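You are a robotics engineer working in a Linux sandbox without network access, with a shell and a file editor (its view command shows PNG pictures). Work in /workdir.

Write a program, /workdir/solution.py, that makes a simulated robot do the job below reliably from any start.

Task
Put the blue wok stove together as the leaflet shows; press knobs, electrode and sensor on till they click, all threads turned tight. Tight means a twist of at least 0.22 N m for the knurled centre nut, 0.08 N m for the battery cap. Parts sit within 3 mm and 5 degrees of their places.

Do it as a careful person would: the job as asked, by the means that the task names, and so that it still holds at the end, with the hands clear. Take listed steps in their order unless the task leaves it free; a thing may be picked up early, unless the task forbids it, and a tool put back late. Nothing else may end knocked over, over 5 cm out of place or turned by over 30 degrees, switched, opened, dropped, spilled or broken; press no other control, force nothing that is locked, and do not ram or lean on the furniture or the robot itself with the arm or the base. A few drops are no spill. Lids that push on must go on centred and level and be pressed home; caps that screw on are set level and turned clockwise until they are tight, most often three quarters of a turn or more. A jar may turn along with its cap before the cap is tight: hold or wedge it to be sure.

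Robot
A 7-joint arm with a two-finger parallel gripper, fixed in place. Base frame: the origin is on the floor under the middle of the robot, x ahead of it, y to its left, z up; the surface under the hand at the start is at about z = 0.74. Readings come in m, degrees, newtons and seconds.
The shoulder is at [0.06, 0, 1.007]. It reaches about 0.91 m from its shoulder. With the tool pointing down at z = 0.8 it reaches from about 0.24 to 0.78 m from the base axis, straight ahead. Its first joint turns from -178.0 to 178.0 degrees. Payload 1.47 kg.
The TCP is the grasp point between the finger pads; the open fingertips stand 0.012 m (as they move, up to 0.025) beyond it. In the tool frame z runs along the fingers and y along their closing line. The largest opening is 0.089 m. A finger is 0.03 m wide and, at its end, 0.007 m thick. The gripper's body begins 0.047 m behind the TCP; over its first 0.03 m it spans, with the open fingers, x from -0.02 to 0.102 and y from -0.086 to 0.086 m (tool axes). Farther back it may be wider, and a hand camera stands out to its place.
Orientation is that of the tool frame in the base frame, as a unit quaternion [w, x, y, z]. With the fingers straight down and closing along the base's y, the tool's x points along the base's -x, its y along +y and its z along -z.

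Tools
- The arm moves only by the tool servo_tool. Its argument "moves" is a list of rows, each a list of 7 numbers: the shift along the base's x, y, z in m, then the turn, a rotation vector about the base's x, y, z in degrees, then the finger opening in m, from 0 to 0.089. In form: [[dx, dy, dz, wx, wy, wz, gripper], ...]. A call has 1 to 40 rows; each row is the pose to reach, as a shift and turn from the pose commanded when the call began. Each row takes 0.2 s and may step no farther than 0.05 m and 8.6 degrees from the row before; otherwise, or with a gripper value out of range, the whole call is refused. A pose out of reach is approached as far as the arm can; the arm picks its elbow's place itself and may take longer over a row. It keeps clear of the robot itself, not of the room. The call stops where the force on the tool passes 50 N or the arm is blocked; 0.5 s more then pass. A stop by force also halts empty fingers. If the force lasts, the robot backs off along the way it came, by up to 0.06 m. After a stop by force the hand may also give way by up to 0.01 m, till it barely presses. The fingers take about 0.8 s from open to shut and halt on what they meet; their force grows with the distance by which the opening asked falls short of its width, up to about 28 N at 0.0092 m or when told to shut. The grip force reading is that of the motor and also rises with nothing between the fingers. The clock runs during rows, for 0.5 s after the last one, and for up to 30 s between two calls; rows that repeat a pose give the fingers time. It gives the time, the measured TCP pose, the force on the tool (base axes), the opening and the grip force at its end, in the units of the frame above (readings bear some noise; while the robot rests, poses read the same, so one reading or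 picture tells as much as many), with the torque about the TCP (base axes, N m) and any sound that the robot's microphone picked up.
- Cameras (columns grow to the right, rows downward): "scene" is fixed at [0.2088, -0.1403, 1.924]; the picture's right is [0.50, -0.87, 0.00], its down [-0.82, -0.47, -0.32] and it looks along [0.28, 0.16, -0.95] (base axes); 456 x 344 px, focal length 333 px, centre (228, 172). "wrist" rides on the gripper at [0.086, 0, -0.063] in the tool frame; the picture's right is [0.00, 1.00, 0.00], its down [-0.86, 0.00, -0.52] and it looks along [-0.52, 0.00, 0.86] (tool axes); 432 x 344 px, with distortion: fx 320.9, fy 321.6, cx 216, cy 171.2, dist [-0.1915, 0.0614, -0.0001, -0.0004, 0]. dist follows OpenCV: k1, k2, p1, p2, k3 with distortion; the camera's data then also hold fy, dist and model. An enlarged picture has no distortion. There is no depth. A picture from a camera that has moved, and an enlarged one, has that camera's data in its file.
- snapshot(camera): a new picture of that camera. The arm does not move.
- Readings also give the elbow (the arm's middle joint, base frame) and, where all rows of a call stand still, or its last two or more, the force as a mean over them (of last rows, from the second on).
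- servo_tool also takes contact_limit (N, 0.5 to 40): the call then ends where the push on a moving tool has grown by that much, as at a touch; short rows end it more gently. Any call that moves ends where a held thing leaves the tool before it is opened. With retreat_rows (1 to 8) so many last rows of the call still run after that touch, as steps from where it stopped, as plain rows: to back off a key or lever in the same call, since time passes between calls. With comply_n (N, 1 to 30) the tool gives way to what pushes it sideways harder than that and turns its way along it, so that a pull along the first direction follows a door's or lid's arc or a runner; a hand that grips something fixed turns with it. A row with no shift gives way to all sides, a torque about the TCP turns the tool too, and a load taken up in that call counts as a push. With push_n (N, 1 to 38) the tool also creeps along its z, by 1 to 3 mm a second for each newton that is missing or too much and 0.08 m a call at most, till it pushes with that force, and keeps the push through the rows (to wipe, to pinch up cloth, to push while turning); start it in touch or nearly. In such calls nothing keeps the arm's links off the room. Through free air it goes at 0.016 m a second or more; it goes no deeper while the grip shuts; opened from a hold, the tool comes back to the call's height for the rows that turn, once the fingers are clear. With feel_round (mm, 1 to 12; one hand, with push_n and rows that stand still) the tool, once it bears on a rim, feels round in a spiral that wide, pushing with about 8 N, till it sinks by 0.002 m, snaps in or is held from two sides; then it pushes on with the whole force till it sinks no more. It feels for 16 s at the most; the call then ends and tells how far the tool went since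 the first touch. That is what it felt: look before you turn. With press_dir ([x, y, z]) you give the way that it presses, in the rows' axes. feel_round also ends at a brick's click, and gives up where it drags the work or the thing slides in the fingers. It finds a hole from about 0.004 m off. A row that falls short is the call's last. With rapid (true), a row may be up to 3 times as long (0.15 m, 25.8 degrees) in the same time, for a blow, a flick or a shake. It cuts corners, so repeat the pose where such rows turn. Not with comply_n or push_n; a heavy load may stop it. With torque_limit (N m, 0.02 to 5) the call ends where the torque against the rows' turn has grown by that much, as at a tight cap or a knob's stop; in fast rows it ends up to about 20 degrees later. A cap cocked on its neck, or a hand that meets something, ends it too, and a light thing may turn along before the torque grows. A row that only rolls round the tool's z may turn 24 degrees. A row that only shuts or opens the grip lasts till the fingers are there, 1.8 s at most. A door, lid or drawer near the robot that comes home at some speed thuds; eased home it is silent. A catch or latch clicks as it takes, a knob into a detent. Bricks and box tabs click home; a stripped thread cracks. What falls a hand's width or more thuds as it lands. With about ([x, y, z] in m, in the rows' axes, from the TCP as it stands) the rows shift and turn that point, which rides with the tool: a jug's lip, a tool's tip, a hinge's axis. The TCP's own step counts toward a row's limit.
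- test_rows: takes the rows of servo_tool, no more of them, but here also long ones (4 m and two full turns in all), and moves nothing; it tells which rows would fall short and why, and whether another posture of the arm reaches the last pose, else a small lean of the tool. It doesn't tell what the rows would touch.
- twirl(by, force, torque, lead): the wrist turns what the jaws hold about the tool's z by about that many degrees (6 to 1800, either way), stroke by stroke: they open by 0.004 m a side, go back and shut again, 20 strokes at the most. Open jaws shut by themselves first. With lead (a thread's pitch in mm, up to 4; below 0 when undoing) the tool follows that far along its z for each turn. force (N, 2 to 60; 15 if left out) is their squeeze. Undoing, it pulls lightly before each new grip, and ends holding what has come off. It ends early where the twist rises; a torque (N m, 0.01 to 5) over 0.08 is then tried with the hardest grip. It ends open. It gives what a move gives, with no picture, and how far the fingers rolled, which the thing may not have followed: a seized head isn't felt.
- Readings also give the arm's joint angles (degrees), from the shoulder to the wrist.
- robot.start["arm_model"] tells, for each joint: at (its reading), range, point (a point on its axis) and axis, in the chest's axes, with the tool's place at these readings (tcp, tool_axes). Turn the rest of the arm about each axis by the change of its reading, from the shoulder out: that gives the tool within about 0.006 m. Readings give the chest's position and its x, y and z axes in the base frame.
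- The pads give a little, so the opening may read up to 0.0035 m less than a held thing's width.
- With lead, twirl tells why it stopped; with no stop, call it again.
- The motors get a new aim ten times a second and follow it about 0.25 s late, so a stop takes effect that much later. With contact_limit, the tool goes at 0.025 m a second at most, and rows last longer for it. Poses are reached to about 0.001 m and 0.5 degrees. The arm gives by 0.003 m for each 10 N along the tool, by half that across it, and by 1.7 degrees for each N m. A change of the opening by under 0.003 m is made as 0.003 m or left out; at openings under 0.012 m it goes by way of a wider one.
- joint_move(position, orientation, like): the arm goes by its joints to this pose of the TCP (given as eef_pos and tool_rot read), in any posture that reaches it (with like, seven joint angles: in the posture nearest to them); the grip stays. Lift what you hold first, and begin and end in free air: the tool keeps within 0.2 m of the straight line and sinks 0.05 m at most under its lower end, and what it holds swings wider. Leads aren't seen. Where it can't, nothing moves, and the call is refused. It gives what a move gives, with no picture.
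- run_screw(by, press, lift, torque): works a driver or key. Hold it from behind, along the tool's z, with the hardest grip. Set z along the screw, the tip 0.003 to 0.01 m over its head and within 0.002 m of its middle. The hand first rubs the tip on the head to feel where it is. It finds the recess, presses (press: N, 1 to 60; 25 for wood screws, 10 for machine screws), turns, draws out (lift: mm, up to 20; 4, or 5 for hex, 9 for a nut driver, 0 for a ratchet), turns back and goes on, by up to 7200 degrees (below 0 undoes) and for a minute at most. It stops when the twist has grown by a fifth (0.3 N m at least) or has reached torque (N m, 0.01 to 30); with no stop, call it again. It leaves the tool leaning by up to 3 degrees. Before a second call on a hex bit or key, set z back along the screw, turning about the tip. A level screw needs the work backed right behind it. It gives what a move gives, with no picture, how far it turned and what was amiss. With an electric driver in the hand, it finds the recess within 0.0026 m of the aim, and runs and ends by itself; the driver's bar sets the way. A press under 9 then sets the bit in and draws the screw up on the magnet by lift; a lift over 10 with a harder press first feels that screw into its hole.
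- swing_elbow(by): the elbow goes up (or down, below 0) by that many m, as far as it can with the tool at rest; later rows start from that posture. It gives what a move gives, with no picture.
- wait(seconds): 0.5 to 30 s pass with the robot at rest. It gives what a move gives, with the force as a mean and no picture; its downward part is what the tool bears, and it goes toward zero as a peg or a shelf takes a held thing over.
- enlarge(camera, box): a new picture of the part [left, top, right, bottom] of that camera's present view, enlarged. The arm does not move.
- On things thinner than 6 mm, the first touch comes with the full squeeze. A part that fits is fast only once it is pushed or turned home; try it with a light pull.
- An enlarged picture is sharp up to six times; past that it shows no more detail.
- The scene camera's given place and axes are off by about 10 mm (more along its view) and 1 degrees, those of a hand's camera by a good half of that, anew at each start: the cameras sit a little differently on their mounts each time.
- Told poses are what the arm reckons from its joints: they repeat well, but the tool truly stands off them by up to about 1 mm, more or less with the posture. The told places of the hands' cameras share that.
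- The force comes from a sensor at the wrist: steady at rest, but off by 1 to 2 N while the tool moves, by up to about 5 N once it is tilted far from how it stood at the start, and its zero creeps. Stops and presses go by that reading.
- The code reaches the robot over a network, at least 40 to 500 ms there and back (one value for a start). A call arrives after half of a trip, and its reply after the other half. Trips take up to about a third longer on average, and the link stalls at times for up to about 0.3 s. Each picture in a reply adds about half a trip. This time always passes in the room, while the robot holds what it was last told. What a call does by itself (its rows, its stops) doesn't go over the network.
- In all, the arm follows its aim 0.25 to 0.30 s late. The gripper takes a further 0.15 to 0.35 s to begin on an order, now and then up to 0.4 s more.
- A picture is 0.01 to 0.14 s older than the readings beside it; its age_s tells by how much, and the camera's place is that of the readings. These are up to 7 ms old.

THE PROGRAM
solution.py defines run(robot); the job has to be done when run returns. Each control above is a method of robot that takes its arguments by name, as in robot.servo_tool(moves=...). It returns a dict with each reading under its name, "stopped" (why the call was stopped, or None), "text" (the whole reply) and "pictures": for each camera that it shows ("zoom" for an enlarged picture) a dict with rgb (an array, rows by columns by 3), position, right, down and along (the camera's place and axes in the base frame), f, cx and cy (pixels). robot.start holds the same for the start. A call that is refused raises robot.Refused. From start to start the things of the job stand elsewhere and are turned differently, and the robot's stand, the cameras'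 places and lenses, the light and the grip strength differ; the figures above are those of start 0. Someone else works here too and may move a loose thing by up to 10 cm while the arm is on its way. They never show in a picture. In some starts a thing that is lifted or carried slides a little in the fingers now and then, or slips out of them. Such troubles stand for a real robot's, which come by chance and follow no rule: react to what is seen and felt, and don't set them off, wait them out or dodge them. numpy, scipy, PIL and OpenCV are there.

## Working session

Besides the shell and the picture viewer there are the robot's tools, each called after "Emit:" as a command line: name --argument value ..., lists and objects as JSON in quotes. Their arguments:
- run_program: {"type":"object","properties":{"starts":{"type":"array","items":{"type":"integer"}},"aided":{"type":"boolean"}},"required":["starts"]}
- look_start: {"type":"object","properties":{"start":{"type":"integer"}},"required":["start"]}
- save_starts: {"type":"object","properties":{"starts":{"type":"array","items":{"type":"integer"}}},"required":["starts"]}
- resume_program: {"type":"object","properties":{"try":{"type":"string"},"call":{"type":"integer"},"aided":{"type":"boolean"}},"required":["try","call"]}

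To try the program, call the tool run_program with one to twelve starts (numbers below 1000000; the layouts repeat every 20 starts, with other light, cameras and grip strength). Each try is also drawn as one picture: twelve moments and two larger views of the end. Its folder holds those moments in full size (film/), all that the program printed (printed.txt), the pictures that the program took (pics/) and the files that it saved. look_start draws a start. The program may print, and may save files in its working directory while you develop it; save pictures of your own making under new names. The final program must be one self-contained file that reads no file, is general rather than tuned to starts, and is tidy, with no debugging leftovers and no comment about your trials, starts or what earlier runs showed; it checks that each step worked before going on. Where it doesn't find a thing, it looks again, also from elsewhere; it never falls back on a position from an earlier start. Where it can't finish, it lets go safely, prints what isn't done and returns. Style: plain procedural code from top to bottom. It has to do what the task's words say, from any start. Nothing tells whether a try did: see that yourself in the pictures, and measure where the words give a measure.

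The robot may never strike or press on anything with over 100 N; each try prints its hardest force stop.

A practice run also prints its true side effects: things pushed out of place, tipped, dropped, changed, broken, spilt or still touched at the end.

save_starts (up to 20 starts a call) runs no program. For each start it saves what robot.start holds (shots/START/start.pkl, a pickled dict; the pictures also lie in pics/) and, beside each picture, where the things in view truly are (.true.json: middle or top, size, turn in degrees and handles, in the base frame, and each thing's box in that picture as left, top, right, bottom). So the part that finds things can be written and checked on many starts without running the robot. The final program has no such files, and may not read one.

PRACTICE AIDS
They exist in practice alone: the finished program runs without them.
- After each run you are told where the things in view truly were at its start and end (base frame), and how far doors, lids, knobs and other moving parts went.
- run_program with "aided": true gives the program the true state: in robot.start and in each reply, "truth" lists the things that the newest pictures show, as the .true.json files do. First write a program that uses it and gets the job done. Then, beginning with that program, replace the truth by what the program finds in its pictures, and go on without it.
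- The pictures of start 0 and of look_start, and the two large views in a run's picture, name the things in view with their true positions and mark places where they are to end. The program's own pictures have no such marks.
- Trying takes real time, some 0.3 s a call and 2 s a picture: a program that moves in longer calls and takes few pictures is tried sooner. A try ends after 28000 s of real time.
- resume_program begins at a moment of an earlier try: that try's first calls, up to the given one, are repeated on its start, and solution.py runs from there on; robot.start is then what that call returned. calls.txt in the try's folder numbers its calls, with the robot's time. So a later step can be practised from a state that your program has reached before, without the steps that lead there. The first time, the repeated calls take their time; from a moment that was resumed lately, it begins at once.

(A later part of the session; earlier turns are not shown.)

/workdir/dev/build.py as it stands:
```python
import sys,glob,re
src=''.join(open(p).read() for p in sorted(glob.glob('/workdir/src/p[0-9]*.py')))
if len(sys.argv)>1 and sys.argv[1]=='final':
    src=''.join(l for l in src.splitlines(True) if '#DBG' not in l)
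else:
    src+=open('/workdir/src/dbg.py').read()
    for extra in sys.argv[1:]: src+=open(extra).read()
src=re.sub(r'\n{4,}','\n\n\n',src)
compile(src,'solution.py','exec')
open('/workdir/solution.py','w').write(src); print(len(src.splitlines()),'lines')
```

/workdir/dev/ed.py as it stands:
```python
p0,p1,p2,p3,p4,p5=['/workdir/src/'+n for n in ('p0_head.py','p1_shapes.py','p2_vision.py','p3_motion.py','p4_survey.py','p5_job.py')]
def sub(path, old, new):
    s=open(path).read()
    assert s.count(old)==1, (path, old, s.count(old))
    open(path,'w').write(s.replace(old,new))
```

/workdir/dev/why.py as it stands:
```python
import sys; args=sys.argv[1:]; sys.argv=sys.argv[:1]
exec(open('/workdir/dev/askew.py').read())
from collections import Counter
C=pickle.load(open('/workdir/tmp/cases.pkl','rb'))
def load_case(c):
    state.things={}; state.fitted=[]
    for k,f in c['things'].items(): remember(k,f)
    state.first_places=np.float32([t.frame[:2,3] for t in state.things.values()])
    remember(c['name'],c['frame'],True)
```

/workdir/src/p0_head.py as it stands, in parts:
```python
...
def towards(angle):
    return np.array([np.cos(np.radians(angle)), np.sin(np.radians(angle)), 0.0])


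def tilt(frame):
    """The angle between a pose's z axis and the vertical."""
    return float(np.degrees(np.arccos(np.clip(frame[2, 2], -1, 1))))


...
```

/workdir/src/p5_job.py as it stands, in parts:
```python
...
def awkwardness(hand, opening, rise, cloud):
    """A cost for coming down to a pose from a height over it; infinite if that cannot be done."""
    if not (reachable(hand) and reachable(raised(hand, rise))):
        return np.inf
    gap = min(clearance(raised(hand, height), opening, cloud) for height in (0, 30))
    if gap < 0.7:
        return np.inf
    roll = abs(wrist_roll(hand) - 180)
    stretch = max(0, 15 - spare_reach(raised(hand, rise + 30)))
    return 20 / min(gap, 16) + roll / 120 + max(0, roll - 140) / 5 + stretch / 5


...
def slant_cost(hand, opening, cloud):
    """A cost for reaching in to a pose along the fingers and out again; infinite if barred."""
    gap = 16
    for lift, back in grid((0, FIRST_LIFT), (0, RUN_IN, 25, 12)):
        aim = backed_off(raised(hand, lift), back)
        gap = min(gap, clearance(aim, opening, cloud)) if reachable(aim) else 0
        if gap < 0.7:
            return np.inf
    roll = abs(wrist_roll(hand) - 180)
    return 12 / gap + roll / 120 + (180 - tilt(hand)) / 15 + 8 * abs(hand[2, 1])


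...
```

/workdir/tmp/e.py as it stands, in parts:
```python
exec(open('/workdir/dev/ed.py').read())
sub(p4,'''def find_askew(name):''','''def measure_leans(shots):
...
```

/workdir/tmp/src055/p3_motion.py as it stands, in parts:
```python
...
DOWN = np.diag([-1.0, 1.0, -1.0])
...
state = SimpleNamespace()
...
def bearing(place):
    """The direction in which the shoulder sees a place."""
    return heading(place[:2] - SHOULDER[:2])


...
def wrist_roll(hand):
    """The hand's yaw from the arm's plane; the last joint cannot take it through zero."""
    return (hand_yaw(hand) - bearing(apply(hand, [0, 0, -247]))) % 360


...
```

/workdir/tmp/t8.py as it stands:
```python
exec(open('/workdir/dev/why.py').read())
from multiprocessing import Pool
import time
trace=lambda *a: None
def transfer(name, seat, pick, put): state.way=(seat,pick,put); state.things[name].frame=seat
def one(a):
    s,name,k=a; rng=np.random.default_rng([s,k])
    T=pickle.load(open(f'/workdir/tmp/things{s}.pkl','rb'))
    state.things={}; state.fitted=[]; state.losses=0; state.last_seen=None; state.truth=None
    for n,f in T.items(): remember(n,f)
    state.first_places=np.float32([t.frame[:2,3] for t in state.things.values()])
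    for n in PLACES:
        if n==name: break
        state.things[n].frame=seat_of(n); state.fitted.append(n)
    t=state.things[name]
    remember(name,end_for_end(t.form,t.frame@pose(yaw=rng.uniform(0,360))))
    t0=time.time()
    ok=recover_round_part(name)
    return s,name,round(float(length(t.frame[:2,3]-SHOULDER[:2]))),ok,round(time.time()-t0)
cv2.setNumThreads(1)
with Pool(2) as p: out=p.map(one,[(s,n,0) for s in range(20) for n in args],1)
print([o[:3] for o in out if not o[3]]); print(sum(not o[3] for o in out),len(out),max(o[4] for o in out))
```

```bash
cd /workdir && grep -n "ease_down" runs/059_start207/replies.txt | head -1 | cut -d: -f1 | { read n; sed -n "$((n-12)),$((n+6))p" runs/059_start207/replies.txt | cut -c1-230; }; echo; grep -n "ease_down" runs/056_start2/replies.txt | head -1 | cut -d: -f1 | { read n; sed -n "$((n-9)),$((n+5))p" runs/056_start2/replies.txt | cut -c1-230; }; sed -n 36,250p src/p3_motion.py
```

```text
795.4 set_down<fit_part<assemble [ 373.8 -381.5   27.9] -230 [0.5, -0.1, 0.2] [-0.02, 0.03, 0.0] 42.0 stopped in row 8: the force on the tool changed by as much as was asked; the commanded pose now lies on the ro
797.3 set_opening<let_go<set_down<fit_part [ 373.8 -381.5   27.9] -230 [0.2, 0.2, 0.1] [-0.03, 0.03, 0.0] 47.6 
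799.7 let_go<set_down<fit_part [ 372.6 -382.    65.9] -230 [0.1, 0.1, -0.1] [-0.02, 0.02, -0.01] 47.6 
805.1 travel<take_hold<grasp<transfer [ 350.4 -357.7   60.7] -225 [-0.5, -0.2, 0.0] [0.02, -0.04, 0.05] 50.8 
807.9 take_hold<grasp<transfer [ 370.  -377.9   32.2] -225 [-0.3, 0.0, -0.1] [-0.01, -0.04, 0.03] 50.8 
810.0 set_opening<take_hold<grasp<transfer [ 369.7 -378.4   32.2] -225 [-0.5, -0.1, 0.0] [-0.01, -0.05, 0.03] 41.6 
812.3 comes_free<transfer<free_from_askew [ 369.9 -378.4   44.6] -225 [-0.3, -0.3, -0.9] [0.0, -0.06, 0.04] 41.6 
814.8 transfer<free_from_askew<set_right [ 349.8 -358.4   72.3] -225 [-0.4, -0.3, -0.7] [0.03, -0.04, 0.04] 41.6 
817.2 travel<carry<set_down<transfer [ 349.7 -358.1  192.6] -225 [-0.3, 0.0, -1.0] [-0.01, -0.04, 0.02] 41.6 
821.5 travel<carry<set_down<transfer [504.6 109.6 193.3] -192 [0.3, 0.2, -0.5] [-0.05, 0.02, 0.01] 41.6 
822.5 rise_clear<travel<carry<set_down [504.3 109.  194. ] -192 [0.2, 0.3, -0.5] [-0.06, 0.0, 0.02] 41.6 
823.9 travel<carry<set_down<transfer [503.5 109.8 193.7] -192 [0.2, 0.3, -0.3] [-0.06, -0.01, 0.03] 41.6 
825.0 travel<ease_down<set_down<transfer [502.9 110.5 193.7] -192 [0.3, 0.3, -0.3] [-0.06, 0.01, 0.02] 41.6 
825.9 rise_clear<travel<ease_down<set_down [503.1 110.4 194.6] -192 [0.1, 0.2, -0.4] [-0.05, -0.01, 0.02] 41.6 
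827.3 travel<ease_down<set_down<transfer [502.3 111.5 195.2] -192 [0.6, -0.1, -0.3] [-0.01, 0.04, 0.01] 41.6 
831.1 ease_down<set_down<transfer [501.6 112.3 133.5] -192 [-0.2, -0.1, 1.0] [-0.07, 0.07, 0.0] 41.6 stopped in row 15: the force on the tool changed by as much as was asked; the commanded pose now lies on the r
832.7 set_opening<let_go<ease_down<set_down [502.6 111.6 133.5] -192 [0.2, 0.1, 0.1] [-0.02, 0.03, 0.01] 66.4 
835.6 let_go<ease_down<set_down [515.7 108.7 171.4] -192 [0.3, 0.0, -0.2] [-0.01, 0.06, 0.01] 66.8 
836.6 let_go<ease_down<set_down [515.6 108.6 171.3] -192 [0.4, 0.1, -0.2] [-0.03, 0.06, 0.02] 66.8 

732.1 move_exactly<hover_over<assemble<run [ 128.4 -534.6   44.7] -265 [0.4, 0.0, -0.1] [0.01, 0.04, 0.0] 59.7 
733.1 move_exactly<hover_over<assemble<run [ 128.4 -534.7   43.6] -265 [0.3, 0.0, -0.1] [0.01, 0.03, 0.0] 59.7 
739.7 travel<take_hold<grasp<transfer [ 127.9 -502.3   60.9] -270 [0.1, -1.3, -0.1] [0.14, -0.01, -0.01] 49.7 
742.2 take_hold<grasp<transfer [ 128.6 -530.2   32.7] -270 [0.3, -1.2, 0.0] [0.14, 0.02, -0.04] 49.7 
743.9 set_opening<take_hold<grasp<transfer [ 128.9 -529.9   32.8] -270 [0.3, -1.3, 0.1] [0.15, 0.01, -0.02] 42.1 
745.9 comes_free<transfer<free_from_askew [ 128.6 -530.    44.8] -270 [0.3, -1.2, -0.8] [0.12, 0.02, -0.04] 42.1 
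748.3 transfer<free_from_askew<set_right [ 128.9 -501.2   73.4] -270 [0.2, -1.3, -0.4] [0.15, 0.0, -0.02] 42.1 
750.5 travel<carry<set_down<transfer [ 129. -502.  194.] -270 [-0.2, -1.3, -0.3] [0.18, -0.03, 0.02] 42.1 
758.2 travel<carry<set_down<transfer [502.7 -52.2 184. ] -163 [0.1, -0.9, -0.6] [0.12, -0.02, -0.05] 42.1 stopped in row 23: the arm was blocked; the commanded pose is now the measured one
759.0 travel<ease_down<set_down<transfer [502.7 -52.2 184.1] -163 [0.1, -0.9, -0.6] [0.13, -0.01, -0.05] 42.1 
759.8 rise_clear<travel<ease_down<set_down [502.7 -52.2 184.1] -163 [0.1, -0.9, -0.6] [0.12, -0.02, -0.06] 42.1 
760.7 travel<ease_down<set_down<transfer [502.7 -52.2 184.1] -163 [0.1, -0.8, -0.6] [0.11, -0.02, -0.05] 42.1 
767.4 ease_down<set_down<transfer [502.6 -52.1  34.1] -163 [0.2, -1.0, 0.5] [0.1, 0.0, -0.03] 42.1 
768.8 set_opening<let_go<ease_down<set_down [502.6 -52.1  34.1] -163 [0.1, -0.8, 0.2] [0.12, -0.01, -0.04] 66.7 
771.2 let_go<ease_down<set_down [517.  -40.6  69.6] -163 [0.0, -0.6, 0.0] [0.07, -0.01, -0.03] 66.7 

def hand_yaw(hand):
    return heading(hand[:3, 1]) - 90


def hand_axes(yaw, lean):
    """The fingers point down, then lean backwards about their closing line, and turn by yaw."""
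    return turn([0, 0, yaw]) @ turn([0, lean, 0]) @ DOWN


def wrist_roll(hand):
    """The hand's yaw from the arm's plane; the last joint cannot take it through zero."""
    return (hand_yaw(hand) - bearing(apply(hand, [0, 0, -247]))) % 360


def spare_reach(hand):
    """How much farther the arm could stretch with the hand held like this."""
    along = hand[:3, 2]
    flange = apply(hand, [0, 0, -247]) - SHOULDER
    out = towards(heading(flange))
    out = out - along * (out @ along)
    return 648.8 - float(length(flange - 76 * out / length(out)))


def reachable(hand):
    nearest = length(apply(hand, [[0, 0, 0], [0, 0, -247], [100, 0, -90]])[:, :2]).min()
    return spare_reach(hand) > 6 and 10 < wrist_roll(hand) < 350 and nearest > 215


def within_reach(hand):
    """A pose drawn in towards the robot as far as the arm's length demands."""
    return pose(-towards(bearing(hand[:3, 3])) * 1.2 * max(0, 4 - spare_reach(hand))) @ hand


def follow(path, **options):
    """Lead the tool through some poses, a row or more to each, until something stops it."""
    while True:
        path = [hand for a, b in zip([state.hand] + path, path) for hand in line(a, b, 49, 8.4)]
        rows = []
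        while len(rows) < min(len(path), 40):
            aim = path[len(rows)]
            change = turn_between(state.hand, aim)
            if length(change) > 165:
                break
            rows.append([*((aim - state.hand)[:3, 3] / 1000), *change, state.asked / 1000])
        reply = note(state.robot.servo_tool(moves=np.array(rows).tolist(), **options))
        reached, path = path[len(rows) - 1], path[len(rows):]
        if reply["stopped"] or not path or not arrived(reached, 4):
            return reply


def arrived(target, within):
    return (length((state.hand - target)[:3, 3]) < within
            and length(turn_between(state.hand, target)) < within / 3)


def line(start, end, stride, swivel=7.0):
    """Poses at most a stride and a swivel apart on the straight way from one pose to another."""
    shift, change = (end - start)[:3, 3], turn_between(start, end)
    count = int(max(1, np.ceil(length(shift) / stride), np.ceil(length(change) / swivel)))
    return [pose(start[:3, 3] + shift * t, axes=turn(change * t) @ start[:3, :3])
            for t in np.arange(1, count + 1) / count]


def move(target, stride=30.0, **options):
    return follow(line(state.hand, target, stride), **options)


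def move_exactly(target):
    """Go straight to a pose, and make up for what the arm then still lacks."""
    for _ in range(3):
        reply = follow(line(state.hand, target, 20) + [target])
        if reply["stopped"] or arrived(target, 0.45):
            break
    return arrived(target, 2)


def set_opening(opening):
    state.asked = float(np.clip(opening, 0, WIDE_OPEN))
    return follow([state.hand])


def holding():
    return state.asked == 0 and state.opening > 2 and not state.slipped


def grip_unchanged():
    """Whether the fingers stand as when they shut; a part that tips in them pries them apart."""
    return holding() and abs(state.opening - state.shut_on) < 2.5


def swing(target):
    """Go by the joints to a pose high in the air, with the elbow over the arm's plane."""
    x, y, z, w = Rotation.from_matrix(target[:3, :3]).as_quat()
    like = [bearing(apply(target, [0, 0, -247])), 10, 0, 90, 0, 70, 180 - wrist_roll(target)]
    try:
        note(state.robot.joint_move(position=((target[:3, 3] + state.offset) / 1000).tolist(),
                                    orientation=[float(w), float(x), float(y), float(z)],
                                    like=[float(angle) for angle in like]))
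    except state.robot.Refused:
        return False
    return arrived(target, 6)


def arc(start, end):
    """Poses on a way round the robot that keeps within reach and within the wrist's range."""
    polar = []
    for hand in (start, end):
        place, yaw = hand[:3, 3], hand_yaw(hand)
        roll = wrist_roll(hand) + wrap(yaw - bearing(place) - wrist_roll(hand))
        lean = turn_between(pose(axes=DOWN), pose(yaw=-yaw) @ hand)
        radius = length(place[:2] - SHOULDER[:2])
        polar.append(np.array([bearing(place), radius, place[2], roll, *lean]))
    fine = []
    for t in np.linspace(0, 1, 240):
        angle, radius, height, roll, *lean = polar[0] + (polar[1] - polar[0]) * t
        place = SHOULDER * [1, 1, 0] + radius * towards(angle) + [0, 0, height]
        fine.append(within_reach(pose(place, angle + roll, turn(lean) @ DOWN)))
    effort = np.cumsum([0] + [max(length((b - a)[:3, 3]) / 42, length(turn_between(a, b)) / 7.2)
                              for a, b in zip(fine, fine[1:])])
    if effort[-1] <= 2:
        return line(fine[0], fine[-1], 40)
    marks = np.r_[0.4, np.arange(1.1, effort[-1] - 1, 0.95), effort[-1] - 0.9, effort[-1] - 0.3]
    return [fine[np.searchsorted(effort, mark)] for mark in marks] + line(fine[-2], fine[-1], 40)


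def clearance(hand, opening, cloud):
    """The least distance, up to 25, between the hand and the table or a cloud of points."""
    boxes = np.vstack([finger_boxes(opening), BODY_BOXES])
    local = (cloud - hand[:3, 3]) @ hand[:3, :3]
    x, y, z = local.T
    by_fingers, by_body = (np.abs(x) < 41) & (z < 50), (np.abs(x) < 135) & (z < -22)
    local = local[(np.abs(y) < 115) & (by_fingers | by_body)]
    outside = np.maximum(boxes[:, 0] - local[:, None], local[:, None] - boxes[:, 1])
    gaps = np.sqrt(np.einsum("ijk,ijk->ij", *[np.maximum(outside, 0)] * 2))
    lowest = (boxes * hand[2, :3]).min(1).sum(1).min() + hand[2, 3]
    return float(min(gaps.min(initial=25), 8 * (lowest - TABLE)))


def cloud_without(name=None):
    """Points on all the known things but one."""
    return np.vstack([np.zeros((0, 3))] + [apply(thing.frame, thing.form.hull)
                                           for key, thing in state.things.items() if key != name])


def legs_to(target, carried):
    """The way up, across and down to a pose, high enough for the hand and what it carries."""
    cloud = cloud_without(carried)
    load = np.zeros((1, 3))
    if carried:
        load = apply(state.in_hand, state.things[carried].form.hull)
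        load = load[some(len(load), 150)]
    for height in max(state.hand[2, 3], target[2, 3]) + np.arange(0, 300, 15):
        start, end = (raised(hand, height - hand[2, 3]) for hand in (state.hand, target))
        way = arc(start, end)
        if all(passes(hand, load, cloud) for hand in way[1:-1]):
            break
    trace('   travel at', round(height - TABLE), len(way))  #DBG
    up = line(state.hand, start, 20 if carried else 35) if height > state.hand[2, 3] + 1 else []
    down = line(end, target, 30) if height > target[2, 3] + 1 else []
    up, way, down = ([within_reach(hand) for hand in leg] for leg in (up, way, down))
    legs = [up, way, down + [target]] if carried else [up + way + down + [target]]
    return [leg for leg in legs if leg]


def travel(target, carried=None):
    """Go over the things to a pose, in another posture if the arm falls short in this one."""
    for attempt in range(2):
        if attempt:
            rise_clear()
            swing(within_reach(raised(target, max(0, CLEAR_HEIGHT - target[2, 3]))))
        for leg in legs_to(target, carried):
            if follow(leg)["stopped"] or (carried and not grip_unchanged()):
                trace('   INTERRUPTED', vec(inverse(target) @ state.hand), state.opening)  #DBG
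                return False
            if not arrived(leg[-1], 15):
                break
        if not arrived(target, 2): trace('   NOT ARRIVED', vec(inverse(target) @ state.hand), state.reply['joint angles'])  #DBG
        if arrived(target, 4):
            return True
    return False


def rise_clear():
    """Take the hand up, well over everything on the table."""
    height = CLEAR_HEIGHT - state.hand[2, 3]
    if height > 0:
        follow([within_reach(hand) for hand in line(state.hand, raised(state.hand, height), 30)])


def passes(hand, load, cloud):
    """Whether the hand and its load keep well over everything near them."""
    points = apply(hand, load)
    low, high = points.min(0) - 45, points.max(0) + 45
    under = ((cloud[:, :2] > low[:2]) & (cloud[:, :2] < high[:2])).all(1)
    return (cloud[under, 2].max(initial=TABLE) < points[:, 2].min() - 30
            and clearance(hand, max(state.opening, state.asked), cloud) > 20)


def take_picture(box):
    """An enlarged picture from the wrist; its camera's place also tells the hand's pose finely."""
    picture = state.robot.enlarge(camera="wrist", box=[float(edge) for edge in box])
    state.truth = picture.get('truth')  #DBG
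    picture = picture["pictures"]["zoom"]
    state.hand = told_camera(picture) @ inverse(CAMERA_MOUNT)
    state.offset = state.told_place - state.hand[:3, 3]
    picture["opening"] = state.opening
    record(picture)  #DBG
    return picture


def ready(picture):
    return new_shot(picture, state.calibration, state.wood)
```

```bash
cd /workdir && grep -B8 -A3 "EASE DOWN" runs/059_start207/trace.txt | cut -c1-220; grep -B5 -A3 "EASE DOWN" runs/056_start2/trace.txt | cut -c1-220; echo; for r in 052 053 054 056 059; do echo $r $(cat runs/${r}_start*/trace.txt | grep -c "WAY OUT.*(\[") $(cat runs/${r}_start*/trace.txt | grep -c "STAND UP (") ease $(cat runs/${r}_start*/trace.txt | grep -c "EASE DOWN") notarr $(cat runs/${r}_start*/trace.txt | grep -c "NOT ARRIVED") blocked $(cat runs/${r}_start*/trace.txt | grep -c "blocked"); done; grep -h -B1 -A1 -E "NOT ARRIVED|blocked" runs/05[2346]_start*/trace.txt | grep -E "NOT ARR|blocked" | cut -c1-170 | head -40; python3 -c "
import pickle;s=pickle.load(open('shots/0/start.pkl','rb'));print([ (j['range']) for j in s['arm_model']['joints']] if 'joints' in s['arm_model'] else s['arm_model'])" | cut -c1-900
```

```text
  WAY OUT burner cap 192 23.8 ([413.0, 270.0, 769.0], 90, 45, 45, [-8.0, 8.0, -0.0])
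   travel at 81 9
  down [-0.15 -0.16  0.21  0.05 -0.11  0.21] [-0.3  0.  -0.1]
  shut 41.6 [-0.5 -0.1  0. ]
   travel at 192 20
   NOT ARRIVED [ -40.09  160.36 -146.08    6.34   23.61    9.88] [2.1, 51.8, 18.8, 54.4, 175.1, -94.6, -151.5]
   travel at 194 7
   NOT ARRIVED [ -41.15  160.16 -145.58    6.24   23.47    9.93] [2.1, 51.6, 19.0, 54.7, 175.0, -94.6, -151.2]
  EASE DOWN 41.6
   travel at 194 7
   NOT ARRIVED [ -17.53  159.46 -121.12    6.24   23.47    9.93] [2.1, 51.4, 19.0, 55.0, 175.1, -94.4, -151.1]
   travel at 195 7
  down [ 0.2  -0.27 -0.04 -0.01  0.15 -0.18] [ 0.3 -1.2  0. ]
  shut 42.1 [ 0.3 -1.3  0.1]
   travel at 193 23
   stopped: stopped in row 23: the arm was blocked; the commanded pose is now the measured one [ 0.1 -0.9 -0.6]
   INTERRUPTED [-106.83   -9.78  -66.09   -6.92   20.18    8.05] 42.1
  EASE DOWN 42.1
   travel at 184 6
   NOT ARRIVED [-82.86  -9.78 -42.12  -6.92  20.18   8.05] [-14.2, 50.6, 33.1, 65.6, 144.2, -95.7, -176.4]
   travel at 184 6

052 11 29 ease 1 notarr 4 blocked 0
053 7 16 ease 0 notarr 3 blocked 0
054 11 14 ease 1 notarr 3 blocked 0
056 24 20 ease 1 notarr 6 blocked 1
059 3 3 ease 1 notarr 5 blocked 0
   NOT ARRIVED [-0.01 -0.59 -0.37  0.58  0.2   0.29] [11.6, -59.2, -28.1, 158.7, -39.0, 49.8, 29.4]
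   NOT ARRIVED [-0.27 -0.17  0.05 -0.2   0.6   0.21] [1.3, -1.5, 1.3, 134.1, 0.3, 32.8, -1.4]
   NOT ARRIVED [-0.86  0.27  0.23  0.56 -0.4   0.02] [24.6, -15.9, 6.4, 126.5, 1.6, 69.9, -78.2]
   NOT ARRIVED [-1.82 -1.19  0.19  0.13  0.09 -0.51] [21.5, 58.7, -1.8, 59.9, -9.0, 41.9, 72.3]
   NOT ARRIVED [-0.13  0.27  0.93 -0.26 -0.51  0.42] [15.5, 37.5, 7.0, 91.8, -5.7, 51.5, 5.1]
   NOT ARRIVED [ 0.65 -0.15 -0.42  0.05  0.41  0.53] [-32.6, 45.9, -24.7, 46.1, 17.2, 90.5, 76.1]
   NOT ARRIVED [ 1.2  -0.63 -4.16  0.32  0.24 -0.05] [-29.2, 49.6, -9.3, 63.2, 13.7, 81.3, 21.5]
   NOT ARRIVED [-11.97   0.65 -11.11  -0.5    6.27  -0.29] [175.3, -81.1, -91.1, 87.9, -62.1, 116.6, 37.0]
   NOT ARRIVED [-35.24   2.92 -39.75  -0.11   5.99   0.06] [175.5, -73.6, -93.1, 86.6, -55.2, 115.8, 35.2]
   NOT ARRIVED [ 0.01 -0.8  -0.51  0.61  0.    0.43] [-37.7, 37.5, -3.2, 97.9, 34.3, 80.7, -147.6]
   NOT ARRIVED [-0.92 -0.08  0.09  0.15  0.49  0.44] [44.2, 25.9, -5.8, 163.9, -3.0, -61.3, 3.1]
   stopped: stopped in row 23: the arm was blocked; the commanded pose is now the measured one [ 0.1 -0.9 -0.6]
   NOT ARRIVED [-82.86  -9.78 -42.12  -6.92  20.18   8.05] [-14.2, 50.6, 33.1, 65.6, 144.2, -95.7, -176.4]
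   NOT ARRIVED [-82.86  -9.78 -42.12  -6.92  20.18   8.05] [-14.2, 50.6, 33.1, 65.6, 144.2, -95.7, -176.4]
   NOT ARRIVED [ 0.35 -0.47 -0.09 -0.15  0.43 -0.49] [-24.1, -28.0, -14.3, 131.2, -11.7, 44.8, 8.4]
   NOT ARRIVED [ 0.45  0.25  0.66  0.13 -0.27 -0.6 ] [-24.7, -42.9, -12.0, 140.4, -13.5, 51.4, 9.9]
   NOT ARRIVED [ 0.44 -0.36  0.24  0.51  0.45  0.08] [128.1, -24.7, -86.9, 180.0, 6.4, -40.9, -35.3]
{'at': [84.04, -28.26, -57.6, 124.75, -24.71, 72.91, -142.49], 'range': [[-175.0, 175.0], [-116.0, 118.0], [-175.0, 175.0], [-3.0, 181.0], [-175.0, 175.0], [-95.0, 178.0], [-175.0, 175.0]], 'point': [[0.06, 0.0, 0.0], [0.06, 0.0, 0.0], [0.0456, -0.138, 0.2581], [0.0923, -0.1179, 0.2714], [0.3881, 0.0683, 0.2381], [0.3881, 0.0683, 0.2381], [0.4484, 0.1146, 0.1411]], 'axis': [[0.0, 0.0, 1.0], [-0.9946, 0.1038, 0.0], [-0.0491, -0.471, 0.8808], [-0.4558, 0.7952, 0.3998], [0.7582, 0.5822, -0.2936], [-0.609, 0.7932, 0.0001], [0.0002, 0.0003, -1.0]], 'slides': [False, False, False, False, False, False, False], 'tcp': [0.4484, 0.1147, -0.0087], 'tool_axes': [[-1.0, -0.0001, -0.0002], [-0.0001, 1.0, 0.0003], [0.0002, 0.0003, -1.0]]}
```

```bash
cd /workdir && python3 - <<'E'
exec(open('/workdir/dev/ed.py').read())
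sub(p5,'''    roll = abs(wrist_roll(hand) - 180)
    return 12 / gap + roll / 120 + (180 - tilt(hand)) / 15 + 8 * abs(hand[2, 1])''','''    roll = abs(wrist_roll(hand) - 180)
    inwards = max(0, -hand[:3, 2] @ towards(bearing(hand[:3, 3])))
    return 12 / gap + roll / 120 + (180 - tilt(hand)) / 15 + 8 * abs(hand[2, 1]) + 4 * inwards''')
sub(p5,'''    """A cost for reaching in to a pose along the fingers and out again; infinite if barred."""
''','''    """A cost for reaching in to a pose along the fingers and out again; infinite if barred.

    Fingers that point back at the robot may bend the wrist to its limit.
    """
''')
s=open('/workdir/tmp/t8.py').read()
s=s.replace("ok,round(time.time()-t0)","ok,round(time.time()-t0),ok and [(round(wrist_roll(h)),round(float(h[:3,2]@towards(bearing(h[:3,3]))),1)) for h in state.way[1:]]")
s+="print([o[5] for o in out[:24]])\n"
open('/workdir/tmp/t8.py','w').write(s)
E
python3 dev/build.py >/dev/null; timeout 570 python3 tmp/t8.py 'burner cap' 'knob 2'; cat tmp/x_inject.py
```

```text
[(18, 'burner cap', 731)]
1 40 10
[[(275, 0.2), (258, 0.1)], [(192, 0.7), (258, 0.1)], [(240, 0.5), (262, 0.2)], [(175, 0.7), (247, -0.0)], [(175, 0.7), (262, 0.2)], [(218, 0.6), (246, -0.0)], [(127, 0.5), (260, 0.2)], [(158, 0.7), (104, 0.2)], [(173, 0.7), (264, 0.2)], [(156, 0.7), (96, 0.2)], [(245, 0.5), (258, 0.1)], [(219, 0.7), (38, 0.6)], [(97, 0.5), (255, 0.1)], [(248, 0.1), (183, 0.7)], [(183, 0.7), (256, 0.1)], [(184, 0.7), (258, 0.1)], [(132, 0.6), (262, 0.2)], [(269, 0.4), (263, 0.2)], [(211, 0.7), (255, 0.1)], [(175, 0.7), (107, 0.1)], [(289, 0.1), (262, 0.2)], [(184, 0.7), (106, 0.1)], [(269, 0.3), (262, 0.2)], [(206, 0.7), (14, 0.7)]]

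rng = np.random.default_rng()
state.inject, state.injected = None, {}
CHANCE = {'support': .9, 'electrode': .6, 'sensor': .6, 'shield': .1, 'pan': .1, 'large ring': .1, 'burner': .1, 'collar': .6, 'nut': .5}
def true_near(name, place):
    c = [t for t in state.seen_truth if _TRUE.get(t['name']) == kind_of(name)]
    others = [apply(t.frame, t.form.middle) for k, t in state.things.items() if k != name and kind_of(k) == kind_of(name)]
    c = [t for t in c if all(length(np.array(t['centre']) * 1000 - o) > 7 for o in others)]
    return min(c, key=lambda t: length(np.array(t['centre']) * 1000 - place), default=None)
_tp = take_picture
def take_picture(box):
    p = _tp(box); state.seen_truth = getattr(state, 'seen_truth', [])[-400:] + (state.truth or []); return p
_fa = find_askew
def find_askew(name):
    state.seen_truth = []; n0 = len(_LOG['pictures']); last = state.last_seen
    ok = _fa(name)
    if last is None: return ok
    t = true_near(name, last); th = state.things.get(name)
    trace('SEARCH', name, '| pics', n0, len(_LOG['pictures']), '| last', last.tolist(), '| true', t and ((np.array(t['centre']) * 1000).tolist(), t['tilt']), '| found', th and (round(tilt(th.frame)), t and round(float(length(apply(th.frame, th.form.middle) - np.array(t['centre']) * 1000)), 1)))
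    return ok
_grasp = grasp
def grasp(name, hand):
    state.inject = None
    ok = _grasp(name, hand)
    if ok and name in PLACES and name not in state.injected:
        state.injected[name] = None
        if rng.random() < CHANCE.get(kind_of(name), .25):
            state.inject = int(rng.integers(7 if is_flat(name) else 5, 13)); state.inject_name = name; state.inject_at = state.inject
    return ok
_lower = lower
def lower(*a):
    state.inject = None
    return _lower(*a)
_follow = follow
def follow(path, **options):
    if state.inject is None or not holding(): return _follow(path, **options)
    full = [hand for a, b in zip([state.hand] + path, path) for hand in line(a, b, 49, 8.4)]
    if state.inject >= len(full):
        state.inject -= len(full); return _follow(path, **options)
    at, state.inject = state.inject, None
    if at > 5: _follow(full[:at - 4]); full = full[at - 4:]; at = 4
    full = (full + full[-1:] * 3)[:at + 4]
    wide = min(88, state.opening + 6)
    rows = [[*((aim - state.hand)[:3, 3] / 1000), *turn_between(state.hand, aim), 0.0 if i < at else wide / 1000] for i, aim in enumerate(full)]
    note(state.robot.servo_tool(moves=np.array(rows).tolist()))
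    reply = _follow([state.hand])
    state.injected[state.inject_name] = state.inject_at
    trace('DROP', state.inject_name, state.inject_at, 'hand', np.round(state.hand[:3, 3] - [0, 0, TABLE]), round(state.opening, 1))
    return dict(reply, stopped='left the tool')
_find_again = find_again
def find_again(name):
    if state.not_found >= 2: return False
    ok = _find_again(name); state.not_found = 0 if ok else state.not_found + 1
    return ok
def assemble():
    for kind in dict.fromkeys(map(kind_of, PLACES)):
        for name in names_of(kind) * 3:
            state.losses = state.not_found = 0
            if name in state.fitted: continue
            trace('==', name, state.reply['clock']); t0 = state.reply['clock']
            ok = any(fit_part(name) for _ in range(ATTEMPTS))
            if ok: state.fitted.append(name)
            if state.injected.get(name) is not None or not ok: trace('RESULT', name, ok, round(state.reply['clock'] - t0), 's')
SURVEYS = (SURVEYS[0], ((), 0), SURVEYS[1])
```

```bash
cd /workdir && sed -i "s/^CHANCE = .*/CHANCE = {'support': .25, 'electrode': .3, 'sensor': .3, 'shield': .1, 'pan': .1, 'large ring': .5, 'burner': .2, 'collar': .4, 'nut': .4, 'small ring': 1, 'burner cap': 1, 'knob': .6, 'battery cap': .6, 'battery': .4}/; s/else 5, 13))/else 7, 16))/" tmp/x_inject.py && python3 dev/build.py tmp/x_inject.py
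```

```text
2577 lines
```

Emit:
run_program --starts '[22,27,25,30,31,34]' --aided true

```text
start 22: the program ran to its end; ended at 2300 s after 1140 calls; force stops 0; side effects: none; picture: runs/060_start22/film.png
truly, at the start (base frame, m): wok stove body middle [0.45, -0.35, 0.792], turned -139.0 degrees; drip pan middle [0.512, -0.09, 0.749], turned -141.0 degrees; air collar middle [0.649, -0.3, 0.749], turned 51.0 degrees; burner body middle [0.347, -0.573, 0.754], turned -136.0 degrees; large flame ring middle [0.688, 0.072, 0.753], turned 36.0 degrees; small flame ring middle [0.593, -0.227, 0.75], turned -141.0 degrees; burner cap middle [0.128, -0.535, 0.748], turned 72.0 degrees; wind shield middle [0.757, -0.146, 0.77], turned 54.0 degrees; igniter battery middle [0.115, -0.644, 0.765], turned -47.0 degrees; pan support middle [0.319, -0.68, 0.803], turned -45.0 degrees; pan support middle [0.294, -0.705, 0.803], turned -45.0 degrees; pan support middle [0.268, -0.731, 0.803], turned -45.0 degrees; pan support middle [0.242, -0.756, 0.803], turned -45.0 degrees; knurled centre nut middle [0.034, -0.578, 0.75], turned 23.0 degrees; spark electrode middle [0.214, -0.385, 0.776], turned -134.0 degrees; flame sensor middle [0.18, -0.421, 0.776], turned -134.0 degrees
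truly, at the end (base frame, m): wok stove body middle [0.45, -0.35, 0.792], turned -139.0 degrees; drip pan middle [0.466, -0.37, 0.795], turned -160.0 degrees; burner body middle [0.467, -0.37, 0.821], turned -113.0 degrees; large flame ring middle [0.467, -0.37, 0.832], turned 68.0 degrees; small flame ring middle [0.467, -0.371, 0.833], turned 46.0 degrees; burner cap middle [0.468, -0.371, 0.857], turned 113.0 degrees; wind shield middle [0.467, -0.37, 0.81], turned 4.0 degrees; pan support middle [0.564, -0.378, 0.831], turned -4.0 degrees; pan support middle [0.46, -0.466, 0.831], turned -94.0 degrees; pan support middle [0.309, -0.818, 0.743], turned 25.0 degrees; pan support middle [0.371, -0.362, 0.831], turned 176.0 degrees; spark electrode middle [0.526, -0.319, 0.82], turned -24.0 degrees; flame sensor middle [0.408, -0.421, 0.82], turned 153.0 degrees; battery cap middle [0.301, -0.309, 0.821], turned 30.0 degrees; valve knob middle [0.431, -0.197, 0.797], turned -5.0 degrees; valve knob middle [0.346, -0.27, 0.797], turned -157.0 degrees
Not done: support 3

start 27: the program ran to its end; ended at 1719 s after 846 calls; force stops 0; side effects: none; picture: runs/060_start27/film.png
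truly, at the start (base frame, m): wok stove body middle [0.455, 0.032, 0.792], turned -89.0 degrees; drip pan middle [0.344, 0.257, 0.749], turned -102.0 degrees; air collar middle [0.52, 0.2, 0.749], turned 27.0 degrees; burner body middle [0.552, -0.195, 0.754], turned -78.0 degrees; large flame ring middle [0.357, 0.502, 0.753], turned -164.0 degrees; small flame ring middle [0.664, 0.215, 0.75], turned 6.0 degrees; burner cap middle [0.446, -0.413, 0.748], turned -136.0 degrees; wind shield middle [0.557, 0.417, 0.77], turned -96.0 degrees; igniter battery middle [0.712, -0.352, 0.765], turned -124.0 degrees; pan support middle [0.555, -0.35, 0.803], turned 18.0 degrees; pan support middle [0.566, -0.384, 0.803], turned 18.0 degrees; pan support middle [0.577, -0.418, 0.803], turned 18.0 degrees; pan support middle [0.589, -0.453, 0.803], turned 18.0 degrees; knurled centre nut middle [0.377, -0.435, 0.75], turned 126.0 degrees; spark electrode middle [0.421, -0.219, 0.776], turned -94.0 degrees; flame sensor middle [0.417, -0.269, 0.776], turned -94.0 degrees
truly, at the end (base frame, m): wok stove body middle [0.455, 0.032, 0.792], turned -89.0 degrees; drip pan middle [0.481, 0.033, 0.795], turned -125.0 degrees; burner body middle [0.48, 0.033, 0.821], turned -52.0 degrees; large flame ring middle [0.481, 0.033, 0.832], turned 34.0 degrees; small flame ring middle [0.481, 0.033, 0.833], turned -127.0 degrees; burner cap middle [0.481, 0.033, 0.857], turned 32.0 degrees; wind shield middle [0.481, 0.033, 0.81], turned -150.0 degrees; pan support middle [0.547, 0.102, 0.831], turned 46.0 degrees; pan support middle [0.55, -0.035, 0.831], turned -44.0 degrees; pan support middle [0.411, 0.1, 0.831], turned 136.0 degrees; pan support middle [0.414, -0.037, 0.831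], turned -134.0 degrees; spark electrode middle [0.479, 0.11, 0.82], turned 26.0 degrees; flame sensor middle [0.482, -0.046, 0.82], turned -144.0 degrees; battery cap middle [0.327, -0.057, 0.821], turned 122.0 degrees; valve knob middle [0.324, 0.114, 0.797], turned 125.0 degrees; valve knob middle [0.325, 0.058, 0.797], turned -40.0 degrees
The stove is put together.

start 25: the program ran to its end; ended at 2083 s after 1075 calls; force stops 0; side effects: none; picture: runs/060_start25/film.png
truly, at the start (base frame, m): wok stove body middle [0.484, 0.03, 0.792], turned -90.0 degrees; drip pan middle [0.363, 0.255, 0.749], turned -87.0 degrees; air collar middle [0.492, 0.243, 0.749], turned 53.0 degrees; burner body middle [0.564, -0.192, 0.754], turned -166.0 degrees; large flame ring middle [0.352, 0.486, 0.753], turned 96.0 degrees; small flame ring middle [0.558, 0.259, 0.75], turned 92.0 degrees; burner cap middle [0.44, -0.153, 0.748], turned -173.0 degrees; wind shield middle [0.601, 0.478, 0.77], turned 120.0 degrees; pan support middle [0.546, -0.355, 0.803], turned -8.0 degrees; pan support middle [0.541, -0.391, 0.803], turned -8.0 degrees; pan support middle [0.536, -0.426, 0.803], turned -8.0 degrees; pan support middle [0.531, -0.462, 0.803], turned -8.0 degrees; knurled centre nut middle [0.407, -0.422, 0.75], turned 28.0 degrees; battery cap middle [0.503, -0.526, 0.757], turned 25.0 degrees; valve knob middle [0.332, -0.161, 0.751], turned 33.0 degrees; valve knob middle [0.344, -0.441, 0.751], turned 151.0 degrees
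truly, at the end (base frame, m): wok stove body middle [0.484, 0.03, 0.792], turned -90.0 degrees; drip pan middle [0.509, 0.029, 0.795], turned -112.0 degrees; burner body middle [0.51, 0.03, 0.821], turned -142.0 degrees; large flame ring middle [0.511, 0.03, 0.832], turned 99.0 degrees; small flame ring middle [0.51, 0.03, 0.833], turned 112.0 degrees; burner cap middle [0.511, 0.03, 0.857], turned -148.0 degrees; wind shield middle [0.51, 0.03, 0.81], turned 75.0 degrees; igniter battery middle [0.8, -0.315, 0.747], turned 68.0 degrees; pan support middle [0.578, 0.098, 0.831], turned 45.0 degrees; pan support middle [0.579, -0.038, 0.831], turned -45.0 degrees; pan support middle [0.441, 0.098, 0.831], turned 135.0 degrees; pan support middle [0.442, -0.039, 0.831], turned -135.0 degrees; spark electrode middle [0.51, 0.108, 0.82], turned 40.0 degrees; flame sensor middle [0.51, -0.048, 0.82], turned -135.0 degrees; battery cap middle [0.355, -0.056, 0.821], turned 77.0 degrees; valve knob middle [0.355, 0.059, 0.797], turned 28.0 degrees
Not done: battery

start 30: the program ran to its end; ended at 1327 s after 725 calls; force stops 0; side effects: none; picture: runs/060_start30/film.png
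truly, at the start (base frame, m): wok stove body middle [0.478, 0.135, 0.792], turned -91.0 degrees; drip pan middle [0.425, 0.374, 0.749], turned -112.0 degrees; air collar middle [0.342, 0.494, 0.749], turned 2.0 degrees; burner body middle [0.536, -0.076, 0.754], turned -92.0 degrees; large flame ring middle [0.387, 0.635, 0.753], turned -86.0 degrees; small flame ring middle [0.606, 0.317, 0.75], turned -42.0 degrees; burner cap middle [0.399, -0.031, 0.748], turned 17.0 degrees; wind shield middle [0.718, 0.52, 0.77], turned -136.0 degrees; igniter battery middle [0.347, -0.104, 0.765], turned -62.0 degrees; pan support middle [0.693, -0.202, 0.803], turned -22.0 degrees; pan support middle [0.679, -0.235, 0.803], turned -22.0 degrees; pan support middle [0.665, -0.268, 0.803], turned -22.0 degrees; pan support middle [0.652, -0.302, 0.803], turned -22.0 degrees; knurled centre nut middle [0.418, -0.287, 0.75], turned -164.0 degrees; spark electrode middle [0.529, -0.18, 0.776], turned -107.0 degrees; flame sensor middle [0.515, -0.227, 0.776], turned -107.0 degrees
truly, at the end (base frame, m): wok stove body middle [0.478, 0.135, 0.792], turned -91.0 degrees; drip pan middle [0.504, 0.135, 0.795], turned -144.0 degrees; burner body middle [0.505, 0.134, 0.821], turned -63.0 degrees; large flame ring middle [0.505, 0.135, 0.832], turned -179.0 degrees; small flame ring middle [0.505, 0.135, 0.833], turned -64.0 degrees; burner cap middle [0.504, 0.135, 0.857], turned 97.0 degrees; wind shield middle [0.505, 0.134, 0.81], turned -106.0 degrees; pan support middle [0.435, 0.067, 0.831], turned -136.0 degrees; pan support middle [0.574, 0.201, 0.831], turned 44.0 degrees; pan support middle [0.571, 0.065, 0.831], turned -46.0 degrees; pan support middle [0.437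, 0.204, 0.831], turned 134.0 degrees; spark electrode middle [0.506, 0.212, 0.82], turned 4.0 degrees; flame sensor middle [0.503, 0.056, 0.82], turned 9.0 degrees; battery cap middle [0.348, 0.051, 0.821], turned 177.0 degrees; valve knob middle [0.351, 0.222, 0.797], turned -126.0 degrees; valve knob middle [0.35, 0.166, 0.797], turned 172.0 degrees
The stove is put together.

start 31: the program ran to its end; ended at 2265 s after 1216 calls; force stops 0; side effects: none; picture: runs/060_start31/film.png
truly, at the start (base frame, m): wok stove body middle [0.434, -0.321, 0.792], turned -135.0 degrees; drip pan middle [0.527, -0.113, 0.749], turned -140.0 degrees; air collar middle [0.413, -0.082, 0.749], turned 131.0 degrees; burner body middle [0.399, -0.714, 0.754], turned -40.0 degrees; large flame ring middle [0.654, 0.116, 0.753], turned 38.0 degrees; small flame ring middle [0.613, -0.213, 0.75], turned -140.0 degrees; burner cap middle [0.256, -0.381, 0.748], turned -104.0 degrees; wind shield middle [0.787, -0.15, 0.77], turned -132.0 degrees; pan support middle [0.258, -0.612, 0.803], turned -45.0 degrees; pan support middle [0.232, -0.638, 0.803], turned -45.0 degrees; pan support middle [0.207, -0.663, 0.803], turned -45.0 degrees; pan support middle [0.181, -0.689, 0.803], turned -45.0 degrees; knurled centre nut middle [0.127, -0.756, 0.75], turned 39.0 degrees; spark electrode middle [0.127, -0.389, 0.776], turned -117.0 degrees; flame sensor middle [0.103, -0.434, 0.776], turned -117.0 degrees; battery cap middle [0.176, -0.495, 0.757], turned 81.0 degrees
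truly, at the end (base frame, m): wok stove body middle [0.434, -0.321, 0.792], turned -135.0 degrees; drip pan middle [0.452, -0.339, 0.795], turned -155.0 degrees; burner body middle [0.453, -0.34, 0.821], turned -17.0 degrees; large flame ring middle [0.453, -0.339, 0.832], turned 27.0 degrees; small flame ring middle [0.452, -0.339, 0.833], turned 161.0 degrees; burner cap middle [0.453, -0.339, 0.857], turned -29.0 degrees; wind shield middle [0.452, -0.34, 0.81], turned -158.0 degrees; igniter battery middle [0.282, -0.29, 0.805], turned -108.0 degrees; pan support middle [0.549, -0.34, 0.831], turned 0.0 degrees; pan support middle [0.453, -0.436, 0.831], turned -90.0 degrees; pan support middle [0.453, -0.243, 0.831], turned 90.0 degrees; pan support middle [0.356, -0.339, 0.831], turned -180.0 degrees; spark electrode middle [0.508, -0.284, 0.82], turned 10.0 degrees; flame sensor middle [0.398, -0.394, 0.82], turned -170.0 degrees; battery cap middle [0.424, -0.288, 0.859], turned 100.0 degrees; valve knob middle [0.324, -0.249, 0.797], turned -74.0 degrees
Not done: battery cap

start 34: the program ran to its end; ended at 2159 s after 1061 calls; force stops 0; side effects: none; picture: runs/060_start34/film.png
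truly, at the start (base frame, m): wok stove body middle [0.484, 0.23, 0.792], turned -90.0 degrees; drip pan middle [0.357, 0.447, 0.749], turned -84.0 degrees; air collar middle [0.693, 0.309, 0.749], turned -2.0 degrees; burner body middle [0.546, 0.016, 0.754], turned -105.0 degrees; large flame ring middle [0.379, 0.605, 0.753], turned 177.0 degrees; small flame ring middle [0.493, 0.465, 0.75], turned -82.0 degrees; burner cap middle [0.388, 0.037, 0.748], turned -168.0 degrees; wind shield middle [0.693, 0.61, 0.77], turned 174.0 degrees; igniter battery middle [0.688, 0.117, 0.765], turned 48.0 degrees; pan support middle [0.674, -0.145, 0.803], turned 7.0 degrees; pan support middle [0.678, -0.18, 0.803], turned 7.0 degrees; pan support middle [0.682, -0.216, 0.803], turned 7.0 degrees; knurled centre nut middle [0.689, 0.182, 0.75], turned -16.0 degrees; spark electrode middle [0.412, -0.045, 0.776], turned -82.0 degrees; flame sensor middle [0.419, -0.094, 0.776], turned -82.0 degrees; battery cap middle [0.455, -0.23, 0.757], turned -48.0 degrees
truly, at the end (base frame, m): wok stove body middle [0.484, 0.23, 0.792], turned -90.0 degrees; drip pan middle [0.51, 0.23, 0.795], turned -114.0 degrees; burner body middle [0.511, 0.23, 0.821], turned 2.0 degrees; large flame ring middle [0.51, 0.23, 0.832], turned 142.0 degrees; small flame ring middle [0.51, 0.23, 0.833], turned -160.0 degrees; burner cap middle [0.51, 0.23, 0.857], turned 142.0 degrees; wind shield middle [0.51, 0.231, 0.81], turned 116.0 degrees; pan support middle [0.578, 0.298, 0.831], turned 45.0 degrees; pan support middle [0.579, 0.161, 0.831], turned -45.0 degrees; pan support middle [0.442, 0.298, 0.831], turned 135.0 degrees; pan support middle [0.442, 0.162, 0.831], turned -135.0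 degrees; spark electrode middle [0.51, 0.308, 0.82], turned 6.0 degrees; flame sensor middle [0.51, 0.152, 0.82], turned 25.0 degrees; battery cap middle [0.355, 0.144, 0.821], turned 33.0 degrees; valve knob middle [0.355, 0.315, 0.797], turned 83.0 degrees; valve knob middle [0.355, 0.259, 0.797], turned -22.0 degrees
The stove is put together.
```

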